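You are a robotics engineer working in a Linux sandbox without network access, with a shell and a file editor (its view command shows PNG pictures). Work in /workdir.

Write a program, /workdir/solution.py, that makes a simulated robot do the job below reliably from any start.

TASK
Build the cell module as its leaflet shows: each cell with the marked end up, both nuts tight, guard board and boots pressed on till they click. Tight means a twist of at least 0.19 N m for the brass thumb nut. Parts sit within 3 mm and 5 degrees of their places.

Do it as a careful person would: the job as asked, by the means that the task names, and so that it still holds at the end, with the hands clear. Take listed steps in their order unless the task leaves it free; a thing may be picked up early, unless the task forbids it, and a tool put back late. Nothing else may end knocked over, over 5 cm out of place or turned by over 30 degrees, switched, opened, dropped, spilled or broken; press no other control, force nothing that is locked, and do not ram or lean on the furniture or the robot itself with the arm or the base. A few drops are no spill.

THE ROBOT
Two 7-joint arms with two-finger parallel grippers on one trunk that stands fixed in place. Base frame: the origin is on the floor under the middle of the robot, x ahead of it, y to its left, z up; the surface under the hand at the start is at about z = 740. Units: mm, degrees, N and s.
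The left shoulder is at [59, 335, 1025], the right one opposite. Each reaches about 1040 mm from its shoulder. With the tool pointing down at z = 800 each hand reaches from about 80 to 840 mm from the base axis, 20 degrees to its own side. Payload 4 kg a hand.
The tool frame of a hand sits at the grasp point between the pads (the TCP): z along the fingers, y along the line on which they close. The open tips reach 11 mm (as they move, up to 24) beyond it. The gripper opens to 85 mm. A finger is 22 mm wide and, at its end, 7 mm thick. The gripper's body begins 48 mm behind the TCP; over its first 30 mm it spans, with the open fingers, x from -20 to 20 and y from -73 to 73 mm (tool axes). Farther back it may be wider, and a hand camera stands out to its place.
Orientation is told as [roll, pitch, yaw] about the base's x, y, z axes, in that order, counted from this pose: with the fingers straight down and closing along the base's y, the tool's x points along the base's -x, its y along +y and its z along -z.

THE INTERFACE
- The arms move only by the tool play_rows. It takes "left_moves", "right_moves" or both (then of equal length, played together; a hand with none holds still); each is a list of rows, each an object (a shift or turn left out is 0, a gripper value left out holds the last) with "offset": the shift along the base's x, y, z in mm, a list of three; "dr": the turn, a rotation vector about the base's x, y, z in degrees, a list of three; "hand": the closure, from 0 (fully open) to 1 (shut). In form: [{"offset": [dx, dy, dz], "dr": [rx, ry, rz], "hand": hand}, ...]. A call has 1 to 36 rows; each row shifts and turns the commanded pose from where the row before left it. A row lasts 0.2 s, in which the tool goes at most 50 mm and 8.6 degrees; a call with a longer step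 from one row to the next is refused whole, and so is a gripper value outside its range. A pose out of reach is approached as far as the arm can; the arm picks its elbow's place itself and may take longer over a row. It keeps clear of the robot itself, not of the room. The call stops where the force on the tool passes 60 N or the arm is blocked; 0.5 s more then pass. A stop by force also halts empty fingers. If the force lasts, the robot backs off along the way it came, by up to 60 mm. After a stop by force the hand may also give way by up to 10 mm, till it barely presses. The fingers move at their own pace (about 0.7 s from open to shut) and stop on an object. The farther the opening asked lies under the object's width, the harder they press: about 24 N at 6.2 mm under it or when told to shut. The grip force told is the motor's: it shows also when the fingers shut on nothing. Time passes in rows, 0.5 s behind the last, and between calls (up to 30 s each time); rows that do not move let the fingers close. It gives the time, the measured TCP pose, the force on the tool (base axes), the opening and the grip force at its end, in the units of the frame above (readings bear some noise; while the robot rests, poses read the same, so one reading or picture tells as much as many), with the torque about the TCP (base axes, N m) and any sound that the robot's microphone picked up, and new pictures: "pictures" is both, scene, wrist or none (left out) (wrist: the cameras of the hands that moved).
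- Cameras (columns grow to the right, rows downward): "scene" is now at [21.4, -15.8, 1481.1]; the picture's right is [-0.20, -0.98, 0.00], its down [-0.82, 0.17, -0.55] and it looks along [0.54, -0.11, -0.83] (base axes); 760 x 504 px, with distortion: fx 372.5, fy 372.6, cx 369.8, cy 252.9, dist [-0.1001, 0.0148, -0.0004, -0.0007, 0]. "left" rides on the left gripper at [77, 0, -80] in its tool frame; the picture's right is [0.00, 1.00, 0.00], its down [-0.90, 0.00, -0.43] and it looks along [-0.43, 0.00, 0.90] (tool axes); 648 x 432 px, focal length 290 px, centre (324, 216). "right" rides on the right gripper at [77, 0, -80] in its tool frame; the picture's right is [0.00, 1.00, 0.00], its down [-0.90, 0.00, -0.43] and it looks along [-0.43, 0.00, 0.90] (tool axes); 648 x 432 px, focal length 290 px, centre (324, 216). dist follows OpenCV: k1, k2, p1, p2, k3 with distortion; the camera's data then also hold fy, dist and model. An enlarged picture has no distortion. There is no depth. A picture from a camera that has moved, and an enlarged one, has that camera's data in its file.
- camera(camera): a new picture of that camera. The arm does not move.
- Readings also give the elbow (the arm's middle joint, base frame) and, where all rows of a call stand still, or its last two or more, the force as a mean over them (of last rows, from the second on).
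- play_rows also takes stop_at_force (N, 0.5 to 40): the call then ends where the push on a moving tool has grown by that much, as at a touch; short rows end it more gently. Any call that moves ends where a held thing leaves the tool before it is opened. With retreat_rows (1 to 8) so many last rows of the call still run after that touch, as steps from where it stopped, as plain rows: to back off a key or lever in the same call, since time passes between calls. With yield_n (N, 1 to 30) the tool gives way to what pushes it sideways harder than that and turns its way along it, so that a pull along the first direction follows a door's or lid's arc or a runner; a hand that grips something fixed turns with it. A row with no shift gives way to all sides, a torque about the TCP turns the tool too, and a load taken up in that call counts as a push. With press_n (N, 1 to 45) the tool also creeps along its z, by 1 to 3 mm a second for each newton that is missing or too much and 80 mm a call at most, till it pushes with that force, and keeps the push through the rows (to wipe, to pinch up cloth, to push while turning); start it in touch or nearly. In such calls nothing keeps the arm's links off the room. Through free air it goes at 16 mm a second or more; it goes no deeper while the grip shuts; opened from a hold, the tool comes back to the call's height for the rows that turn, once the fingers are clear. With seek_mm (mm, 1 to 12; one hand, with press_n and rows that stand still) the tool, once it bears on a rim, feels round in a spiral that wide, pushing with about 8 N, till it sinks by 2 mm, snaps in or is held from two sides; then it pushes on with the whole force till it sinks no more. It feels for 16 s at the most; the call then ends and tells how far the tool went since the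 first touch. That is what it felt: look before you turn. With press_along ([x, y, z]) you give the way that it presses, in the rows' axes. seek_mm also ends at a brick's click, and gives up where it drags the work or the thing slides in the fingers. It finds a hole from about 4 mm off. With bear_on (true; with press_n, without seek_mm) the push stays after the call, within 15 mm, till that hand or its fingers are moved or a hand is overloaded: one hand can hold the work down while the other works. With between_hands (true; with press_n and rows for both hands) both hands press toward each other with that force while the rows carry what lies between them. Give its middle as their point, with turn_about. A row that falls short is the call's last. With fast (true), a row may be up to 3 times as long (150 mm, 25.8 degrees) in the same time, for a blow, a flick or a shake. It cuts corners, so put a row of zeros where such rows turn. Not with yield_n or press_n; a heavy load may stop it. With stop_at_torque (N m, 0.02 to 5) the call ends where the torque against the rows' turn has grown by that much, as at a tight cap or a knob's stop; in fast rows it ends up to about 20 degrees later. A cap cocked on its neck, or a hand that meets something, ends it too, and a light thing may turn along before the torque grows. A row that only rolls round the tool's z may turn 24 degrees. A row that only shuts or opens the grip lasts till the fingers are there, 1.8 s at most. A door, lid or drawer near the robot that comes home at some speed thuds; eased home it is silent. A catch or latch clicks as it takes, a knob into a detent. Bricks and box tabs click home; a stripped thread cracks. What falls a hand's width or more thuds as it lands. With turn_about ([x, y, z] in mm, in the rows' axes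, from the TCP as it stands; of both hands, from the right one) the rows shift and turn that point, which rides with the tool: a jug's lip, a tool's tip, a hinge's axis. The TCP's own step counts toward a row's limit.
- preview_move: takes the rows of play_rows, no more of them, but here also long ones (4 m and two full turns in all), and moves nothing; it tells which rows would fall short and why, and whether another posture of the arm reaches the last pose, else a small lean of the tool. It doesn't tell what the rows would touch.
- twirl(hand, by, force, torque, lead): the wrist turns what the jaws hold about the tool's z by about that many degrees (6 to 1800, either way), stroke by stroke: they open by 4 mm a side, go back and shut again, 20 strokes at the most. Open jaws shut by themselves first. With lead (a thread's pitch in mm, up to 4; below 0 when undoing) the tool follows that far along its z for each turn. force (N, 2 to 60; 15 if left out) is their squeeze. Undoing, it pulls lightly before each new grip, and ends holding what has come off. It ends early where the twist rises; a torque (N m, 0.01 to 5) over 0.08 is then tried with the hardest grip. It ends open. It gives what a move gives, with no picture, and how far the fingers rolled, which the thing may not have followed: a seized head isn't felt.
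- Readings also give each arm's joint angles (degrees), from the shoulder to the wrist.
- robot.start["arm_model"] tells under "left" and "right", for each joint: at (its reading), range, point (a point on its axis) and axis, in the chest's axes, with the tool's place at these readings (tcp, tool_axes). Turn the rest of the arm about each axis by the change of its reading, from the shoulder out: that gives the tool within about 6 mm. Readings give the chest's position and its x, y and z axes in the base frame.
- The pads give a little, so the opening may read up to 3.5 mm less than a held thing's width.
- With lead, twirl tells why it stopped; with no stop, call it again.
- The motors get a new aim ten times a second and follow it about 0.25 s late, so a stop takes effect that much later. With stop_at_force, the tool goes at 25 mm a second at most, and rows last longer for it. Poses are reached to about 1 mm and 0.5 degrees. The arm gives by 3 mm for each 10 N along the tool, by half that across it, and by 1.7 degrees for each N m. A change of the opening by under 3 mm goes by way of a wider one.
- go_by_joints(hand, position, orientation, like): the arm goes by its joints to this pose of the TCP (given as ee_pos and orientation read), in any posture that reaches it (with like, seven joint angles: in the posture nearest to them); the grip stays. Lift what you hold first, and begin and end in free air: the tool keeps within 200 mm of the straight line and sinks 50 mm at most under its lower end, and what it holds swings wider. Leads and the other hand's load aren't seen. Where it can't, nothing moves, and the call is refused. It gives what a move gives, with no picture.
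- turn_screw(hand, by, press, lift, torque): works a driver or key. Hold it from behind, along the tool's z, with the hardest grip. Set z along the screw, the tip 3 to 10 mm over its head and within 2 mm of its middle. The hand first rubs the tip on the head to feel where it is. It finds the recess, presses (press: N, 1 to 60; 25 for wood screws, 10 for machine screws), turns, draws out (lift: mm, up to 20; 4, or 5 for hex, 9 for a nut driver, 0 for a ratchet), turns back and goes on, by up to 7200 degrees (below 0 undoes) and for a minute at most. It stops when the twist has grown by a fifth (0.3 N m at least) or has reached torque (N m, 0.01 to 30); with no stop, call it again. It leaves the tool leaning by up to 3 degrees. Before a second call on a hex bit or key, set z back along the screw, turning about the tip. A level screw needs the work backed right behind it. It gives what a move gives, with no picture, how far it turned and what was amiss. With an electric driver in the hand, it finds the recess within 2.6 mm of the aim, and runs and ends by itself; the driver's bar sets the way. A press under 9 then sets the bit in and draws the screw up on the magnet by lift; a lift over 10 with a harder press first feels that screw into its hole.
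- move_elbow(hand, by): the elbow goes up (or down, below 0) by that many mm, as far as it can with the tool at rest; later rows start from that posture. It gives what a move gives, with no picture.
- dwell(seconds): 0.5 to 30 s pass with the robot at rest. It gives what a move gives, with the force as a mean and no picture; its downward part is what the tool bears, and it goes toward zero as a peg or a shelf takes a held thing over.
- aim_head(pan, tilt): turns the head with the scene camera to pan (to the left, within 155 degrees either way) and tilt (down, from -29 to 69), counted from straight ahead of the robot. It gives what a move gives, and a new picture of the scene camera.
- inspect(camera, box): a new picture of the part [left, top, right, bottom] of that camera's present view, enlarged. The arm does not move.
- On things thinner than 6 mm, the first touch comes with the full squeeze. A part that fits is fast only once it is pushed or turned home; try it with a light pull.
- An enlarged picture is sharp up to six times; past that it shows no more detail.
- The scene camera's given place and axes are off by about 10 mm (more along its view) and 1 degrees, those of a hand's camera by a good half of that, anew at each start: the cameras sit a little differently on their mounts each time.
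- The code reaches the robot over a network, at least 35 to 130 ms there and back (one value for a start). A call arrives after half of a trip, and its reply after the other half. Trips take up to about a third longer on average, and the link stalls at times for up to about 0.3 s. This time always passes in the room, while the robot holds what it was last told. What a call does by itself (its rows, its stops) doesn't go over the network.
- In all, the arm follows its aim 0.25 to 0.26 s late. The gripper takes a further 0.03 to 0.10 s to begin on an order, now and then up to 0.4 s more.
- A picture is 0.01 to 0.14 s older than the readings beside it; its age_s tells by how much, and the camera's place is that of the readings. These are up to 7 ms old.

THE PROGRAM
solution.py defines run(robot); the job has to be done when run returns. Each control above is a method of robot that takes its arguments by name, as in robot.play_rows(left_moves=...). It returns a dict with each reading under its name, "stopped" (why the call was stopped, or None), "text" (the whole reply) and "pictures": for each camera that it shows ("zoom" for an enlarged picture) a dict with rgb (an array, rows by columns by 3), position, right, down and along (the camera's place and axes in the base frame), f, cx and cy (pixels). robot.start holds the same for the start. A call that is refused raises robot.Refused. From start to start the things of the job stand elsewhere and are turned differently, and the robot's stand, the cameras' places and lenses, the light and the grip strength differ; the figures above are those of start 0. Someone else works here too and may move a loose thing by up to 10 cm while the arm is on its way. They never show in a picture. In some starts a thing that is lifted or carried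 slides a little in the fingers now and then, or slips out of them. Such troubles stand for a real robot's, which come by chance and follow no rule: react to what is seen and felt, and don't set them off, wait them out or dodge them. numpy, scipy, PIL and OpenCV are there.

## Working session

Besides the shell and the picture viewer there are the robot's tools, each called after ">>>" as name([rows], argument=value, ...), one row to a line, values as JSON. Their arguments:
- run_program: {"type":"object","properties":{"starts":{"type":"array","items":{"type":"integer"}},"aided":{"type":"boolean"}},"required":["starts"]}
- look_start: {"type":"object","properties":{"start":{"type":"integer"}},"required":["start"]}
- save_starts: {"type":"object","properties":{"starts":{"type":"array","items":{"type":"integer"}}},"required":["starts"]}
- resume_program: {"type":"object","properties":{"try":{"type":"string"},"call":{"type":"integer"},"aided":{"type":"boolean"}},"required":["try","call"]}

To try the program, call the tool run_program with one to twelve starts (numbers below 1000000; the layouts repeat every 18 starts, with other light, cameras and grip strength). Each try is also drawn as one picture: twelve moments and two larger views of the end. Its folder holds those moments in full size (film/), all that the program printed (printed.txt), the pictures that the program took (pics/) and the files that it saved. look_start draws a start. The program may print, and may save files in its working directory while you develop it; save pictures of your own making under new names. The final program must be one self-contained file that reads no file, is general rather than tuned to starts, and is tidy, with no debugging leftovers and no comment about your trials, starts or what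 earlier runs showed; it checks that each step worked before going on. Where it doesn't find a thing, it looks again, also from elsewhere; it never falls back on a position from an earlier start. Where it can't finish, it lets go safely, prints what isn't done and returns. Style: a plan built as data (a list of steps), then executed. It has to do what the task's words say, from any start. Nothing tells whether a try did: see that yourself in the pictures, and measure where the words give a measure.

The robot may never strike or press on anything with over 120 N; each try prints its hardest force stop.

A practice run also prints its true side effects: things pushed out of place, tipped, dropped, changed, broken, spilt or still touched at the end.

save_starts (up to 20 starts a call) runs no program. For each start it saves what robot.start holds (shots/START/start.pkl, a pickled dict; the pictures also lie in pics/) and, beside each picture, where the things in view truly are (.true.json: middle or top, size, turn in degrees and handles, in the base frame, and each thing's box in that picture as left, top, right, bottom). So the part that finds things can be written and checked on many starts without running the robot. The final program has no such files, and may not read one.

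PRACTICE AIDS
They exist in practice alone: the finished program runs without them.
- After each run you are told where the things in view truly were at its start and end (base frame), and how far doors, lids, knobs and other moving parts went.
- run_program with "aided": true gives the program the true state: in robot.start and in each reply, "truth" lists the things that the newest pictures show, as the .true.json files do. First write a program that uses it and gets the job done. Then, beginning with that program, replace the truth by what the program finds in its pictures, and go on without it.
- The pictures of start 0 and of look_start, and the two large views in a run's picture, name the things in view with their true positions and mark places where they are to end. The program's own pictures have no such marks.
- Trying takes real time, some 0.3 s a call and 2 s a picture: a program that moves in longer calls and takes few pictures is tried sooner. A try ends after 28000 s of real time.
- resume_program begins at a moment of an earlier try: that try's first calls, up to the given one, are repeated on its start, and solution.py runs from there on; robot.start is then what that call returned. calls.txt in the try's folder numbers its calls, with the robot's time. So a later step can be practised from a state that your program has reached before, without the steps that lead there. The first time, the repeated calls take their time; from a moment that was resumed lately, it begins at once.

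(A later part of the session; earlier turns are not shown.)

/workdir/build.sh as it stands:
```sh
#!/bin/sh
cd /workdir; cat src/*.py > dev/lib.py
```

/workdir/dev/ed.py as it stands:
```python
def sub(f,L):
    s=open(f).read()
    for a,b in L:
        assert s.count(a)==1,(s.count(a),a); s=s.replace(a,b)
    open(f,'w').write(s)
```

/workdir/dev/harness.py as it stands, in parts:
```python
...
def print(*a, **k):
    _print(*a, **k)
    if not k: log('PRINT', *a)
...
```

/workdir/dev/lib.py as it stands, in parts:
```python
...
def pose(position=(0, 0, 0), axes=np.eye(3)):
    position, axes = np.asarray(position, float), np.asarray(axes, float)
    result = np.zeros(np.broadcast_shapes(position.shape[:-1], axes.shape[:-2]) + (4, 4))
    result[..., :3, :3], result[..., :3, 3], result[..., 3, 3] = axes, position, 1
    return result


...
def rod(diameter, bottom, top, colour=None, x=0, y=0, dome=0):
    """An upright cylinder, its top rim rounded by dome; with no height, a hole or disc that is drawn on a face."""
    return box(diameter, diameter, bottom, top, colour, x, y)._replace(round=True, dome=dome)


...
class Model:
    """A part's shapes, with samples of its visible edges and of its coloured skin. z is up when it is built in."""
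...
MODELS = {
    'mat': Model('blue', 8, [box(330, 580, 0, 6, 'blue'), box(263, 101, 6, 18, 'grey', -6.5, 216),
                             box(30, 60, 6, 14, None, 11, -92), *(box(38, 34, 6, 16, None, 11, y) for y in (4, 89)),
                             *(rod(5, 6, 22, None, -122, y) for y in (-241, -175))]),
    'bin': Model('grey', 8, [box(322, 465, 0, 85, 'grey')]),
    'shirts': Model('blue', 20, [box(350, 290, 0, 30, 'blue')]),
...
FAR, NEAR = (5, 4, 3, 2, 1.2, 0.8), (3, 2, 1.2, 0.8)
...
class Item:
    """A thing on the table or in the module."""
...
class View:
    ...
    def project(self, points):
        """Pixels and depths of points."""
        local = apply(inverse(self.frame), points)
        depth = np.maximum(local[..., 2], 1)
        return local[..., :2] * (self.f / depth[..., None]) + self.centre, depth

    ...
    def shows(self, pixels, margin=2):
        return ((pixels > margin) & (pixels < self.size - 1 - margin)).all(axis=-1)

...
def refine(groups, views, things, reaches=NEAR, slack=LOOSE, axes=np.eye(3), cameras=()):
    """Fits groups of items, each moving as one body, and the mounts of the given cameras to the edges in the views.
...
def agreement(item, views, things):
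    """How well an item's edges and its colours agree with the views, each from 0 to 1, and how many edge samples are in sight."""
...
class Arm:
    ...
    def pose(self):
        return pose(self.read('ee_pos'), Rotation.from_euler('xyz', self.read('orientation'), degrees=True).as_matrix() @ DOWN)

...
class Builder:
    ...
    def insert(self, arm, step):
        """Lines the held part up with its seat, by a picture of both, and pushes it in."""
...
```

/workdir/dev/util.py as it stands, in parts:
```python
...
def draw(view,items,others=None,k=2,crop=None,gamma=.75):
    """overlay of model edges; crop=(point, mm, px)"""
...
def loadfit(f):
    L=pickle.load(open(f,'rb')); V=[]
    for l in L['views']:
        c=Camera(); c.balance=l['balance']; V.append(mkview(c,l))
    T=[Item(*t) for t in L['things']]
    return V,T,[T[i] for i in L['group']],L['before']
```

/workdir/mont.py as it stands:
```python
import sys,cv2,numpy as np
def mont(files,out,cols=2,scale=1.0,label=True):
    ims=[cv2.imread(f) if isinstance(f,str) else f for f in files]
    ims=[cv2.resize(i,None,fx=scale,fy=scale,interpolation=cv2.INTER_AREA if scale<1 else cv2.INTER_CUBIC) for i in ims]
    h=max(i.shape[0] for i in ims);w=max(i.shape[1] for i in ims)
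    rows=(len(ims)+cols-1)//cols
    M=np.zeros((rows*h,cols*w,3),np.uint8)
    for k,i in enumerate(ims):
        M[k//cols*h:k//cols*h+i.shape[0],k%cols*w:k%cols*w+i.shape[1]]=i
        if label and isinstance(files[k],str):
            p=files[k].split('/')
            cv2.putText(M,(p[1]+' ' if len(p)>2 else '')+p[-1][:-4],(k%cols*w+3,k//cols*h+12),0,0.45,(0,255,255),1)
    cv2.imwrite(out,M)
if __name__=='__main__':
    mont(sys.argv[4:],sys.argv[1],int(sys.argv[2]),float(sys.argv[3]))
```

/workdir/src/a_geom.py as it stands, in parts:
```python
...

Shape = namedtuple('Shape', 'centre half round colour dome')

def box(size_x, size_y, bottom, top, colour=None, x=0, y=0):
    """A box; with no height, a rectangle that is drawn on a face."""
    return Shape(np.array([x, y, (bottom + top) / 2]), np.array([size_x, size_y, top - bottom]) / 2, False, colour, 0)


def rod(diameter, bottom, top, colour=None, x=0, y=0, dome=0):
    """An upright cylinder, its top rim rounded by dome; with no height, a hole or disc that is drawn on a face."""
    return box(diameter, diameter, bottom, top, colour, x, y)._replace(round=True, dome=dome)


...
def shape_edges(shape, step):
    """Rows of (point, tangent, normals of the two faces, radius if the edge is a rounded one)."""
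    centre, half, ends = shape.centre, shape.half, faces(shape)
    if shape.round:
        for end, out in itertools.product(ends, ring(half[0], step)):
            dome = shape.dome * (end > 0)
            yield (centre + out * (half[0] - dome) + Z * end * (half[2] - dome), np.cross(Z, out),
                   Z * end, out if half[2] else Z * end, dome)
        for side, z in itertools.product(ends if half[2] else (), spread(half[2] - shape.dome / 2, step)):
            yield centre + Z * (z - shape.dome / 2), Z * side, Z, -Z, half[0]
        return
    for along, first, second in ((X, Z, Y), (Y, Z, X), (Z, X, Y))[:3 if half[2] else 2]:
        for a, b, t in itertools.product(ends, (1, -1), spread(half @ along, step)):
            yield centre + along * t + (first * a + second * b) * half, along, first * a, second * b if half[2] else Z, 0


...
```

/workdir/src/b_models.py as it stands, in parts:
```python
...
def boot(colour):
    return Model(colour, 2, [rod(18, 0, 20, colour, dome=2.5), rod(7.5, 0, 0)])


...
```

```bash
cd /workdir/dev && cat > sv.py <<'E'
from util import *
# sv.py kind size files: crops round a thing in stock views
ims=[]
for f in sys.argv[3:]:
    V,T,G,info=loadfit(f)
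    t=T[info['suspect']] if sys.argv[1]=='-' else [t for t in T if t.kind==sys.argv[1] and t not in G][0]
    V=[v for v in V if v.shows(v.project(t.centre)[0],20)]
    ims+=[draw(v,[t]+[b for b in T if b.kind=='bin'],T,crop=(t.centre,float(sys.argv[2]),300),gamma=.7) for v in V[:5]]
mont(ims,'/tmp/a.png',5,1)
E
python sv.py "red boot" 120 $(ls ../runs/020_start49/stock*.pkl | sed -n 2,3p)
```

```text
(no output)
```

View /tmp/a.png

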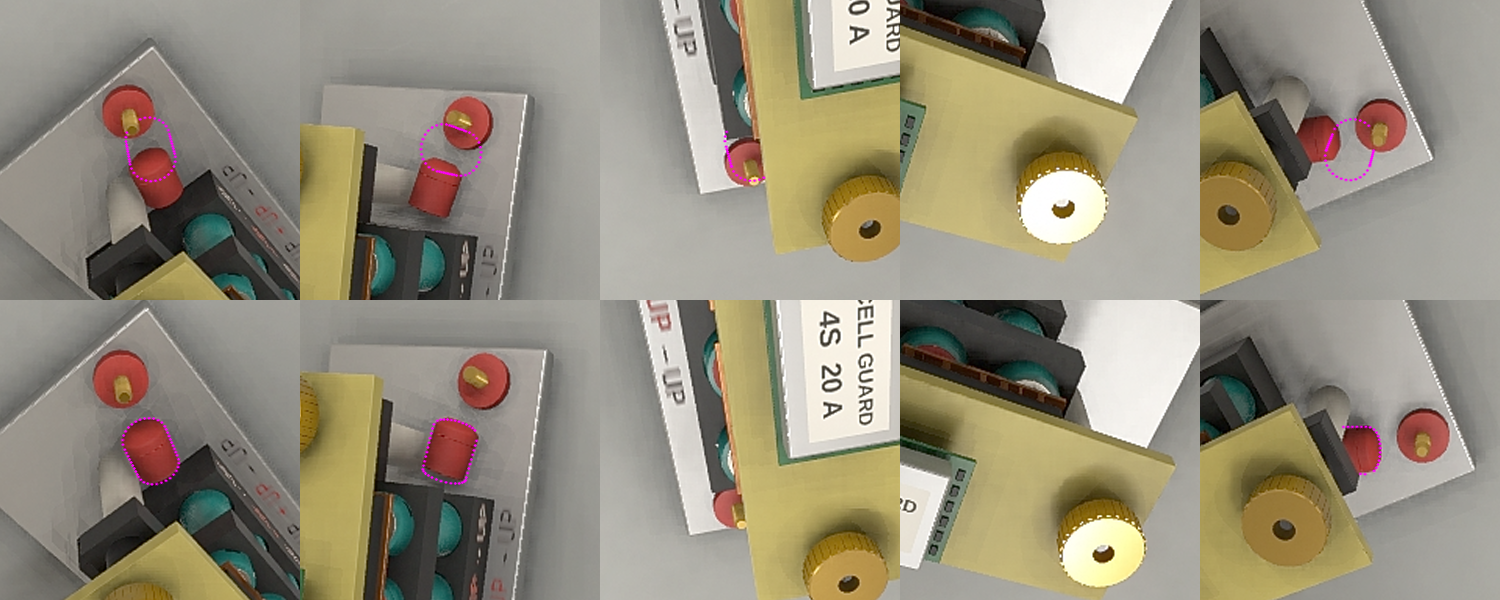

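```bash
cd /workdir; W=170 ./lg 020_start49 18 | sed -n 15,36p; python mont.py /tmp/b.png 3 .7 runs/020_start49/fit11[345].jpg
```

```text
  #451 t1243 r 4 [2.4 0.8 -19.9] F [0. -0. -0.2] w16.8 L[101.1 -26.4 40.][0. 0. -0.2] 
  #452 t1244 r 3 [0.5 -0.4 -5.2] F [-0.1 0.1 -0.1] w16.8 L[100.6 -25. 34.8][0. 0. -0.1] 
  #453 t1246 r 4 [0. 0. 0.] {press_n: 8} F [-0.4 -0.6 5.2] w16.8 L[100.3 -25.8 30.7][0.5 -0.1 -0.2] 
  #454 t1247 r 4 [0. 0. 0.] {press_n: 8} F [-0.6 -0.9 7.7] w16.8 L[100. -26. 30.7][0.4 -0.1 -0.2] 
  #455 t1249 r 4 [0. 0. 0.] {press_n: 12} F [-1.2 -1.4 11.2] w16.8 L[99.8 -26.1 30.5][0.6 -0.2 -0.2] 
  #456 t1262 r 4 [-0.2 -0.3 -0.] {press_n: 12, seek_mm: 3} F [0.4 -0.3 7.9] w16.8 L[90.5 -26.2 17.7][-0.7 0.8 1.6] STOP stopped in row 4 (right hand): it sank and bears a
  #457 t1264 r 4 [0. 0. 0.] {press_n: 6} F [-0.6 -0.9 5.6] w16.8 L[90.5 -26.2 17.6][-0.4 0.7 1.6] 
  #458 t1265 r 5 [0. 0. 0.] {press_n: 12} F [-1. -1.2 11.2] w16.8 L[90.4 -26.2 17.4][-0.2 0.6 1.5] 
  #459 t1267 r 4 [0. 0. 0.] {press_n: 5} F [0. -0.6 6.] w16.8 L[90.4 -26.1 17.6][-0.6 0.7 1.6] 
  #460 t1268 r 1 [0. -0.1 1.2] F [-0.3 0.1 0.] w16.8 
  #461 t1269 r 3 [0. 0. 0.] F [0. 0.2 0.2] w23.1 
  #462 t1271 r 7 [-1.9 -0.2 60.] F [-0. -0.4 0.2] w23.1 
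  #463 t1273 r 3 [0. 0. 0.] F [-5.4 1.3 0.3] w0.1 
  #464 t1274 r 8 [13.3 -8.5 -35.1] {stop_at_force: 6} F [0. 0. -0.9] w0.1 STOP stopped in row 2 (right hand): the force on the tool changed by as much as was asked; the c
  #465 t1275 r 8 [13.9 -8.6 -34.] {stop_at_force: 6} F [0.6 -0.2 1.1] w0.1 STOP stopped in row 3 (right hand): the held thing left the tool; the commanded pose is now the
PRINT red boot: the right hand has met something
  #466 t1281 r 24 [71.2 -474.3 244.] F [-0.1 -0.2 0.3] w0.1 
  #467 t1287 l 22 [-109.2 -555.5 -112.7] F [0.3 -0.2 -0.] w84.9 
  #469 t1292 l 17 [86.6 129.7 -27.2] F [0.1 0.2 0.] w84.9 
  #471 t1299 l 30 [1.7 -70.6 29.] F [0.2 0.2 0.2] w84.9 
  #473 t1304 l 16 [16.1 -60.5 0.6] F [0.1 0.2 0.1] w84.9 
  #475 t1308 l 15 [-76.1 -11.2 2.3] F [0. -0.2 -0.1] w84.9 
```

View /tmp/b.png

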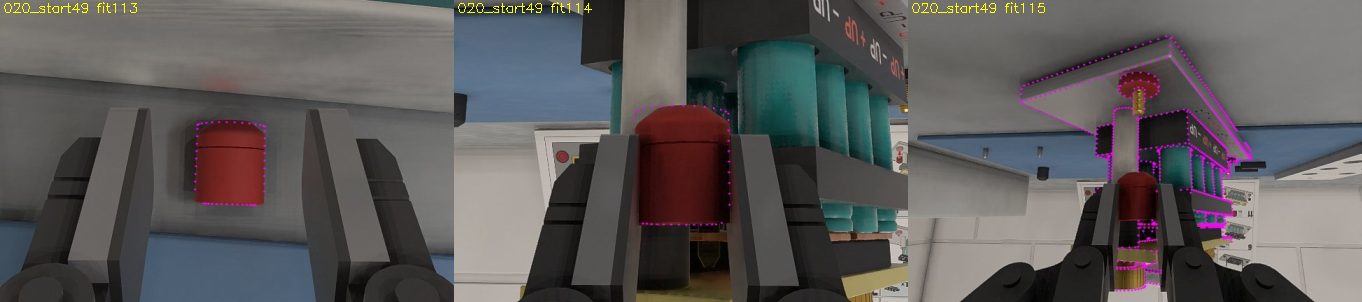

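```bash
cd /workdir/dev && cat > b5.py <<'E'
from util import *
def B(c,dome,seam):
    return Model(c,2,[rod(18,0,20,c,dome=dome),rod(7.5,0,0)]+([rod(18.1,seam-.05,seam+.05,c)] if seam else []))
cases=[('../runs/020_start49/fit113.pkl',1),('../runs/020_start49/fit114.pkl',1),(sorted(glob.glob('../runs/020_start49/stock*.pkl'))[2],0)]
V0=loadfit(sorted(glob.glob('../runs/020_start49/stock*.pkl'))[0])[0]
ims=[]
for dome in (2.5,3.5,4.5,5.5):
    MODELS['red boot']=B('red',dome,0); out=[]
    for k,(f,fl) in enumerate(cases+[cases[0]]):
        V,T,G,_=loadfit(f); t=[t for t in T if t.kind=='red boot'][0]; T.remove(t)
        if k==3: V=V0
        if k==1: T=[]
        for flip in (fl,1-fl):
            it=Item('red boot',t.pose@t.model.flip if flip else t.pose); refine([[it]],V,T,NEAR,(2,2,2,2,2,2)); out.append(agreement(it,V,T).edges)
            if flip==fl and k<2: ims.append(draw(V[0],[it],crop=(it.centre,32,380),gamma=.6))
    print(dome,np.array(out))
mont(ims,'/tmp/a.png',4,1)
E
python b5.py
```

```text
Traceback (most recent call last):
  File "/workdir/dev/b5.py", line 10, in <module>
    V,T,G,_=loadfit(f); t=[t for t in T if t.kind=='red boot'][0]; T.remove(t)
                          ~~~~~~~~~~~~~~~~~~~~~~~~~~~~~~~~~~~~^^^
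IndexError: list index out of range
```

View /tmp/a.png

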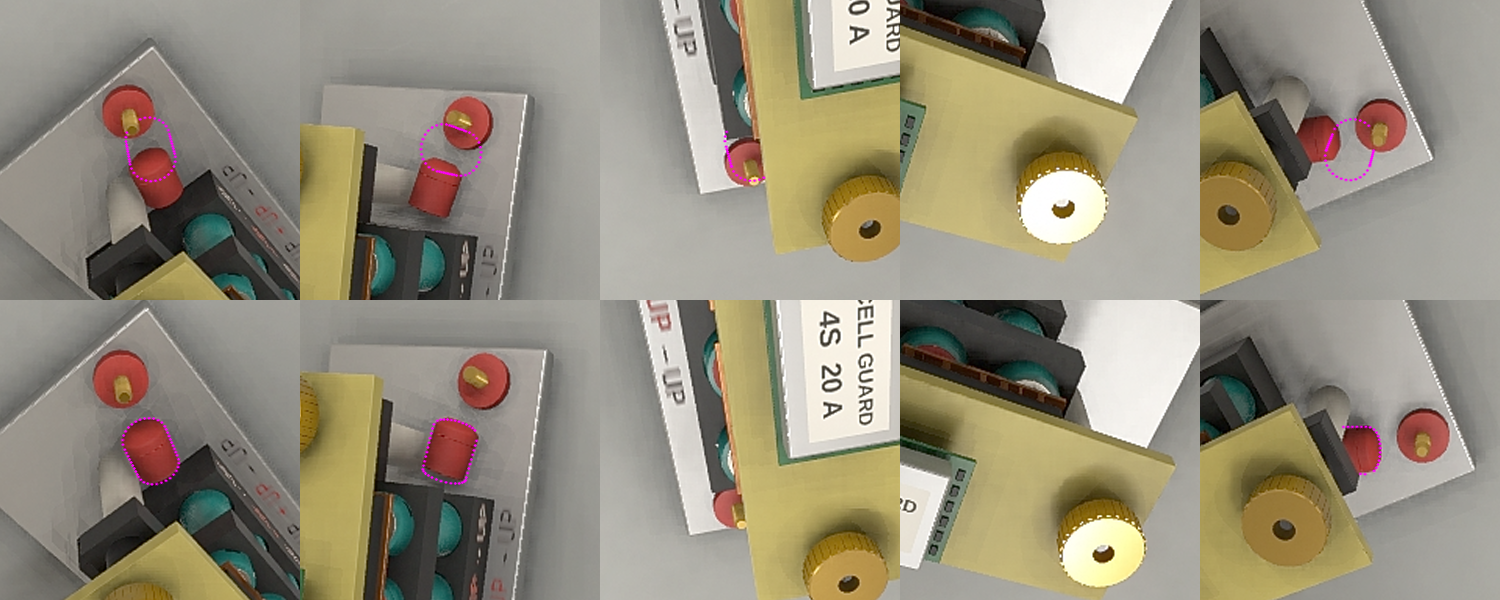

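```bash
cd /workdir/dev && sed -i "s/V,T,G,_=loadfit(f); t=/V,T,G,b=loadfit(f); T=T or [Item('red boot',b)]; t=/" b5.py && python b5.py
```

```text
2.5 [0.65 0.58 0.65 0.51 0.69 0.46 0.66 0.66]
3.5 [0.68 0.56 0.52 0.49 0.72 0.47 0.67 0.68]
4.5 [0.7  0.56 0.44 0.48 0.78 0.5  0.7  0.68]
5.5 [0.69 0.54 0.45 0.48 0.79 0.48 0.69 0.67]
```

View /tmp/a.png

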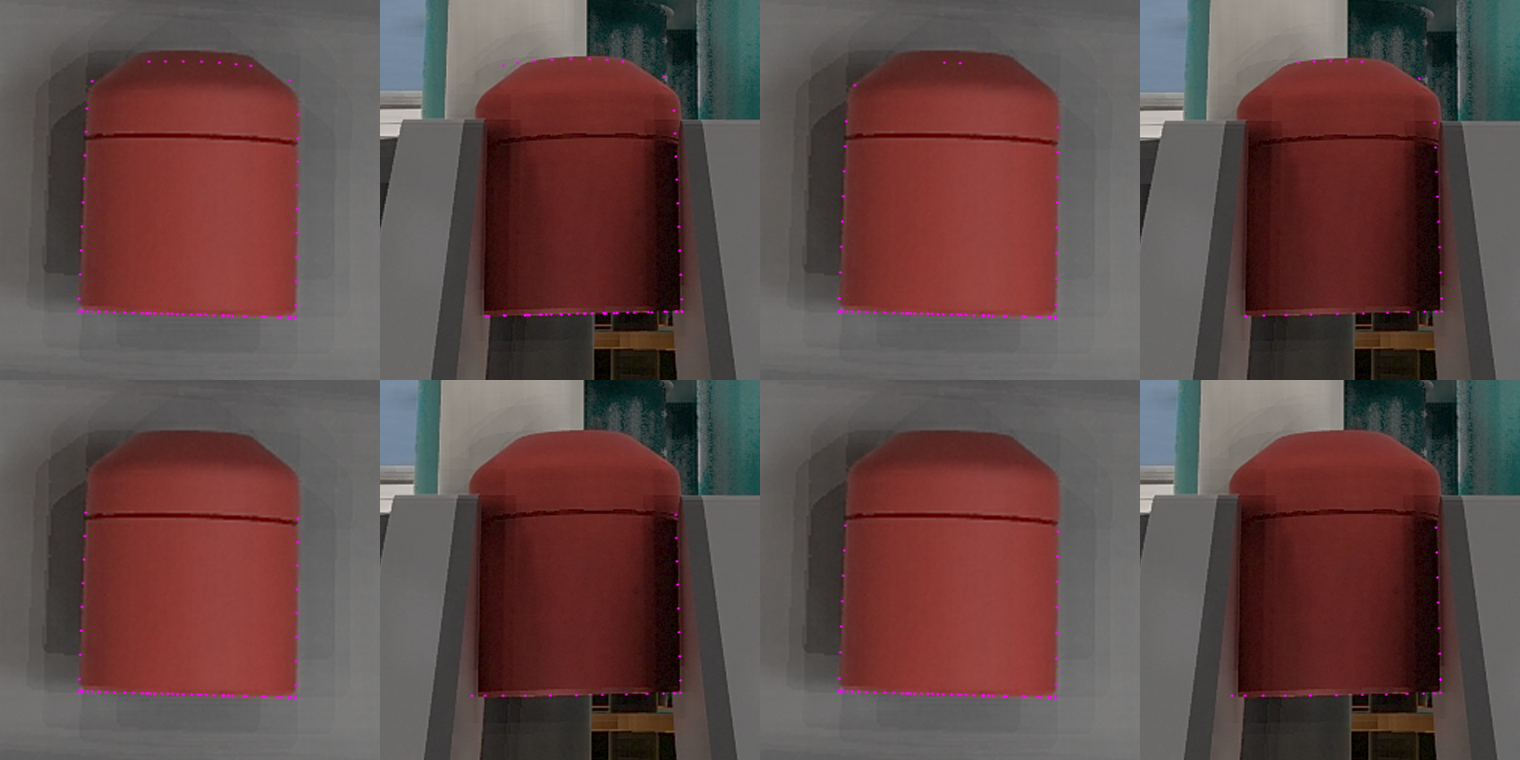

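```bash
cd /workdir && python - <<'E'
import sys; sys.path.insert(0,'dev')
from ed import sub
sub('src/a_geom.py',[
("Shape = namedtuple('Shape', 'centre half round colour dome')","Shape = namedtuple('Shape', 'centre half colour round dome slopes', defaults=[False, 0, None])"),
("np.array([size_x, size_y, top - bottom]) / 2, False, colour, 0)","np.array([size_x, size_y, top - bottom]) / 2, colour)"),
('''def rod(diameter, bottom, top, colour=None, x=0, y=0, dome=0):
    """An upright cylinder, its top rim rounded by dome; with no height, a hole or disc that is drawn on a face."""
    return box(diameter, diameter, bottom, top, colour, x, y)._replace(round=True, dome=dome)''',
'''def rod(diameter, bottom, top, colour=None, x=0, y=0, dome=0, slopes=(0, 90)):
    """An upright cylinder; with no height, a hole or disc that is drawn on a face.

    Its top rim is rounded by dome and joins two faces with the given slopes.
    """
    return box(diameter, diameter, bottom, top, colour, x, y)._replace(round=True, dome=dome, slopes=slopes)'''),
('''            dome = shape.dome * (end > 0)
            yield (centre + out * (half[0] - dome) + Z * end * (half[2] - dome), np.cross(Z, out),
                   Z * end, out if half[2] else Z * end, dome)
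''','''            dome, normals = shape.dome * (end > 0), (Z * end, out if half[2] else Z * end)
            if dome:
                normals = [Z * np.cos(slope) + out * np.sin(slope) for slope in np.radians(shape.slopes)]
            yield centre + out * (half[0] - dome) + Z * end * (half[2] - dome), np.cross(Z, out), *normals, dome
'''),
])
sub('src/b_models.py',[("    return Model(colour, 2, [rod(18, 0, 20, colour, dome=2.5), rod(7.5, 0, 0)])",
"    return Model(colour, 1.5, [rod(18, 0, 18.1, colour, dome=0.8, slopes=(38, 90)),\n                               rod(10.6, 5, 21, colour, dome=0.8, slopes=(0, 38)), rod(7.5, 0, 0)])")])
E
./build.sh; cd dev; cat > b5.py <<'E'
from util import *
st=sorted(glob.glob('../runs/020_start49/stock*.pkl'))
cases=[('../runs/020_start49/fit113.pkl',1,'red'),('../runs/020_start49/fit114.pkl',1,'red'),(st[2],0,'red'),('../runs/020_start49/fit113.pkl',1,'red')]+[(f'../runs/019_start2/fit{n:03d}.pkl',0,c) for n,c in ((5,'red'),(6,'red'),(9,'black'),(10,'black'),(22,'red'),(22,'black'))]
ims=[]
for k,(f,fl,c) in enumerate(cases):
    V,T,G,b=loadfit(f); T=T or [Item(c+' boot',b)]; t=[t for t in T if t.kind==c+' boot'][0]; T.remove(t); out=[]
    if k==3: V=loadfit(st[0])[0]
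    for flip in (fl,1-fl):
        it=Item(t.kind,t.pose@t.model.flip if flip else t.pose); refine([[it]],V,T,NEAR,(2,2,2,2,2,2)); out.append(agreement(it,V,T).edges)
        if flip==fl:
            d=it.pose[:3,3]-t.pose[:3,3]
            ims.append(draw(max(V,key=lambda v:agreement(it,[v],T).edges),[it],crop=(it.centre,36,280),gamma=.6))
    print(k,np.array(out),d)
mont(ims,'/tmp/a.png',5,1)
E
python b5.py
```

```text
0 [0.68 0.61] [-0.9  19.84 -0.33]
1 [0.7  0.51] [-1.46 -0.37 19.7 ]
2 [0.67 0.45] [-0.21 -0.03  0.45]
3 [0.69 0.65] [-0.66 20.07 -0.4 ]
4 [0.69 0.62] [-0.1  -0.96 -1.16]
5 [0.6  0.44] [-0.65 -0.83  0.73]
6 [0.69 0.61] [-0.15  0.59 -0.82]
7 [0.66 0.55] [-0.03  0.72  0.86]
8 [0.6  0.54] [-0.02  0.15  0.6 ]
9 [0.6  0.54] [0.3  0.06 0.75]
```

View /tmp/a.png

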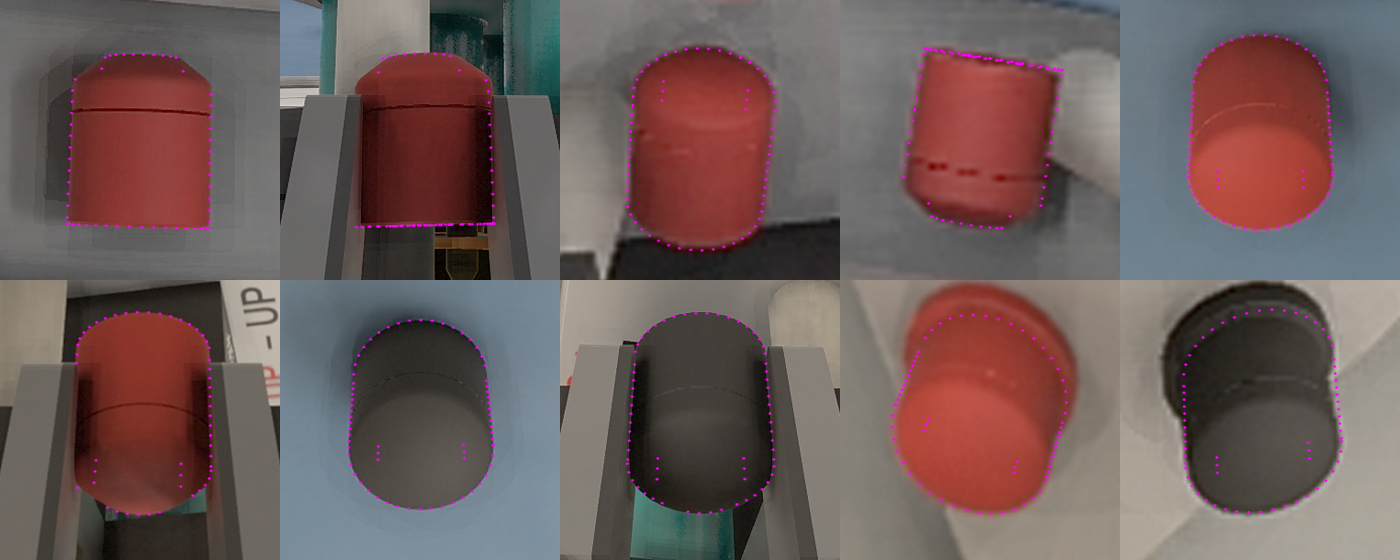

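```bash
cd /workdir && ls && wc -l src/*.py && cat src/g_job.py
```

```text
build.sh
dev
lg
mk.sh
mont.py
pics
runs
shots
sm
solution.py
src
start0
  268 src/a_geom.py
   74 src/b_models.py
  382 src/c_vision.py
  223 src/d_robot.py
  201 src/e_bench.py
  137 src/f_grips.py
  227 src/g_job.py
 1512 total

# ---------------------------------------------------------------- the job

ATTEMPTS, SEATED, TIGHT, PITCH = 6, 2.2, 0.27, 1.0
SLIDES = [pose((x, 0, z + 15), rot(lean * Y)) @ pose(-15 * Z) for x in (-6, 0, 6) for z in (0, 6, 12) for lean in (-12, 0, 12)]


class Builder:
    """Carries out the steps of the plan."""

    def __init__(self, robot):
        self.rig = Rig(robot)
        self.bench = Bench(self.rig)
        self.planner = Planner(self.bench)
        self.subject = None

    def carry_out(self, step):
        """Works at a step till it is done, looking afresh after each setback."""
        self.rig.sounds.clear()
        self.planner.tried.clear()
        for attempt in range(ATTEMPTS):
            try:
                if attempt:
                    self.clear_hands()
                    self.bench.review(self.subject)
                return self.bench.build_in(self.fit(step), step.seat)
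            except Trouble as trouble:
                print(f'{step.name}: {trouble}')
        raise Trouble(f'{ATTEMPTS} attempts at the {step.name} have failed')

    def clear_hands(self):
        for arm in self.rig.arms:
            if arm.load:
                self.set_down(arm, arm.origin)
        self.bench.park()

    def fit(self, step):
        """Gets a part into its seat, going on with one that is there already, and returns it."""
        item = next((item for item in self.bench.loose(step.kind) if self.is_started(item, step)), None)
        if item and self.height(item, step) < SEATED and (step.finish is Builder.release or self.rig.latched):
            return item
        arm = self.grip_in_place(item) if item else self.fetch(step)
        if not (item and self.push_in(arm, step)):
            self.insert(arm, step)
        item = arm.load
        step.finish(self, arm, step)
        item.pose = self.seat(step)
        if not self.watch(arm, item) or self.height(item, step) > SEATED:
            raise Trouble(f'the {item.kind} is not seen in its seat')
        return item

    def seat(self, step, height=0):
        return self.bench.base.pose @ shifted(step.seat, height * Z)

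    def height(self, item, step):
        """How far a part is above its seat."""
        return (item.centre - apply(self.seat(step), item.model.middle)) @ self.bench.up

    def is_started(self, item, step):
        """Whether a part is in its seat or on the way into it."""
        height = self.height(item, step)
        gaps = [gap(item.pose @ turn, self.seat(step, height)) for turn in symmetries(item.kind)]
        return -5 < height < step.entry - 1 and any(distance < 4 and turn < 12 for distance, turn in gaps)

    def fetch(self, step):
        """Picks up a part so that it can go into its seat, if need be by way of free places; returns the arm."""
        for _ in range(4):
            items, goal = self.bench.strays(step.kind) or self.bench.loose(step.kind), self.seat(step, step.short)
            if not items:
                raise Trouble(f'no {step.kind} is in sight')
            self.subject = items[0]
            move = self.planner.route(items, goal, step.finish is Builder.tighten)
            self.grip(move)
            move.arm.move(shifted(move.arm.pose, 25 * Z), 10)
            if move.goal is goal:
                return move.arm
            self.set_down(move.arm, move.goal)
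        raise Trouble(f'the {step.kind} does not come to lie as needed')

    def grip(self, move):
        """Looks once more from close by and grips the part."""
        bench, arm, item = self.bench, move.arm, move.item
        self.subject, up = item, way_out(item.pose @ move.pick)
        self.planner.tried.append(item.pose @ move.pick)
        bench.travel(arm, shifted(item.pose @ move.pick, 55 * up), move.grip.width + PICK_PLAY)
        views = [arm.view(item)]
        spin = 0.01 if item.model.round and stance_of(item.pose) == 'upright' else 5
        refine([[item]], views, bench.things, FAR, (*SLIDING[:5], spin))
        if not is_there(item, views, bench.things):
            raise Trouble(f'the {item.kind} is no longer where it was')
        tool = item.pose @ move.pick
        arm.approach(shifted(tool, 28 * up), 3)
        arm.approach(tool, 1.1)
        if move.grip.depth < FIRM_DEPTH:
            arm.press(-up, 3, 0.8)
        item.pose = tool @ inverse(move.place)
        arm.take(item, move.grip.width)

    def grip_in_place(self, item):
        move = self.planner.direct(item, item.pose, self.bench.relief(item), True)
        if move.arm is None:
            raise Trouble(f'there is no way to grip the {item.kind}')
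        self.grip(move._replace(place=move.pick))
        return move.arm

    def measure_load(self, arm):
        """Finds how the held part sits in the fingers, also if it has slid; returns whether it is seen there."""
        item, tool = arm.load, arm.pose
        views = [arm.view(item)]
        trials = [Item(item.kind, tool @ slide @ arm.in_hand) for slide in SLIDES]
        refine([[item]], views, [], FAR, (1, 1, 1, 0.5, 1, 0.5), tool[:3, :3])
        refine([[trial] for trial in trials], views, [], FAR, (4, 0.5, 4, 0.5, 8, 0.5), tool[:3, :3])
        item.pose = max([item, *trials], key=lambda trial: agreement(trial, views, []).edges + 0.07 * (trial is item)).pose
        arm.in_hand = inverse(tool) @ item.pose
        return is_there(item, views, [])

    def set_down(self, arm, place):
        item = arm.load
        self.bench.travel(arm, arm.holding_at(shifted(place, 35 * Z)))
        self.measure_load(arm)
        arm.approach(arm.holding_at(shifted(place, 16 * Z)), 3)
        arm.press(-Z, 5, 2.4)
        arm.let_go(way_out(arm.pose))
        item.pose = place

    def insert(self, arm, step):
        """Lines the held part up with its seat, by a picture of both, and pushes it in."""
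        bench, item = self.bench, arm.load
        self.planner.tried.append(arm.holding_at(self.seat(step, step.short)))
        bench.travel(arm, arm.holding_at(self.seat(step, max(step.entry + 16, 45))))
        for _ in range(2):
            if not self.measure_load(arm):
                raise Trouble(f'the {item.kind} sits askew in the fingers')
            bench.track_module(arm)
            for height in (9, 4):
                arm.move(arm.holding_at(self.seat(step, step.entry + height)), 15)
            if self.push_in(arm, step):
                return
        raise Trouble(f'the {item.kind} does not go in')

    def push_in(self, arm, step):
        """Creeps down till the held part is in, feeling round where it sticks; else draws it out again."""
        item, up, stalls = arm.load, self.bench.up, 0
        while (height := self.height(item, step)) > step.short + 2 and not self.rig.latched:
            if stalls == 3:
                arm.move(shifted(arm.pose, (step.entry + 16 - height) * up), 8)
                return False
            options = {'seek_mm': 3} if stalls == 2 else {}
            arm.press(-up, 12 if stalls else 8, min(height - step.short, 30) / 16 * (height < step.entry), **options)
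            stalls += self.height(item, step) > height - 1
        arm.press(-up, 6, 0.8)
        return True

    def watch(self, arm, item):
        """Measures in a picture how high a part sits in the module; returns whether it is seen there."""
        bench = self.bench
        views = bench.track_module(arm)
        refine([[item]], views, bench.things, FAR, (0.1, 0.1, 3, 0.1, 0.1, 0.1), bench.base.pose[:3, :3])
        return is_there(item, views, bench.things)

    def release(self, arm, step):
        arm.let_go(self.bench.up)

    def tighten(self, arm, step):
        """Runs a nut down, setting the hand back on its axis now and then, till it takes the twist on its seat."""
        item, arm.load = arm.load, None
        for _ in range(10):
            stopped = self.rig.call('twirl', hand=arm.name, by=540, torque=TIGHT, lead=PITCH)['stopped']
            if not self.watch(arm, item):
                raise Trouble('the nut is not seen on its post')
            if 'torque asked' in (stopped or '') and self.height(item, step) < SEATED:
                return arm.move(shifted(arm.pose, 60 * self.bench.up), 15)
            item.pose = self.seat(step, np.clip(self.height(item, step), 0, step.entry))
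            tools = item.pose @ symmetries(item.kind) @ grips(item.kind)[0].tool
            arm.move(min(tools, key=lambda tool: gap(tool, arm.pose)[1]))
        raise Trouble('the nut does not get tight')

    def click(self, arm, step):
        """Presses a part home, first in the grip and then with the finger tips, till it has clicked and stays so."""
        item, up = arm.load, self.bench.up
        if not self.rig.latched:
            arm.press(-up, 12, 1.2)
            arm.press(-up, 5, 0.8)
        arm.let_go(up)
        top = apply(self.seat(step), (item.model.height + tip_reach(0)) * Z)
        for force in (15, 25, 35):
            if self.rig.latched:
                return
            arm.set_fingers(0)
            arm.approach(pose(top + 10 * up, arm.pose[:3, :3]), 1.5)
            arm.press(-up, force, 2)
            arm.move(shifted(arm.pose, 50 * up), 15)
        if not self.rig.latched:
            raise Trouble(f'the {item.kind} has not clicked')


# seat: the part's pose in the base's frame. entry: how far above the seat it first meets the module.
# short: how far above the seat the fingers or the thread stop it. finish: what is done from there.
Step = namedtuple('Step', 'name kind seat entry short finish', defaults=[0, Builder.release])
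PLAN = [
    Step('temperature sensor', 'sensor', pose((0, 0, 12)), 22),
    *(Step('cell with + up', 'cell', pose((x, y, 12)), 22) for x in (-42, 14) for y in ROWS),
    *(Step('cell with - up', 'cell', pose((x, y, 12)) @ MODELS['cell'].flip, 22) for x in (-14, 42) for y in ROWS),
    *(Step('spacer sleeve', 'sleeve', pose((x, 0, 12)), 98) for x in POSTS),
    Step('upper holder', 'holder', pose((0, 0, 62)), 48),
    *(Step('bus plate', 'plate', pose((x, 0, 82)), 9, 5) for x in (-28, 28)),
    Step('clamp cover', 'cover', pose((0, 0, 74)), 36),
    *(Step('thumb nut', 'nut', pose((x, 0, 100)), 10, 6, Builder.tighten) for x in POSTS),
    Step('guard board', 'board', pose((0, 0, 104)), 8, 0, Builder.click),
    *(Step(f'{colour} boot', f'{colour} boot', pose((*at, 15.7)), 15, 0, Builder.click) for colour, at in TERMINALS.items()),
]


def run(robot):
    builder, remaining = Builder(robot), list(PLAN)
    try:
        builder.bench.first_survey()
        while remaining:
            builder.carry_out(remaining[0])
            remaining.pop(0)
        print('The module is built.')
    except Trouble as trouble:
        print(f"Stopped: {trouble}. Not done: {', '.join(step.name for step in remaining)}.")
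    try:
        builder.clear_hands()
    except Trouble as trouble:
        print(f'The hands are not parked: {trouble}.')
```

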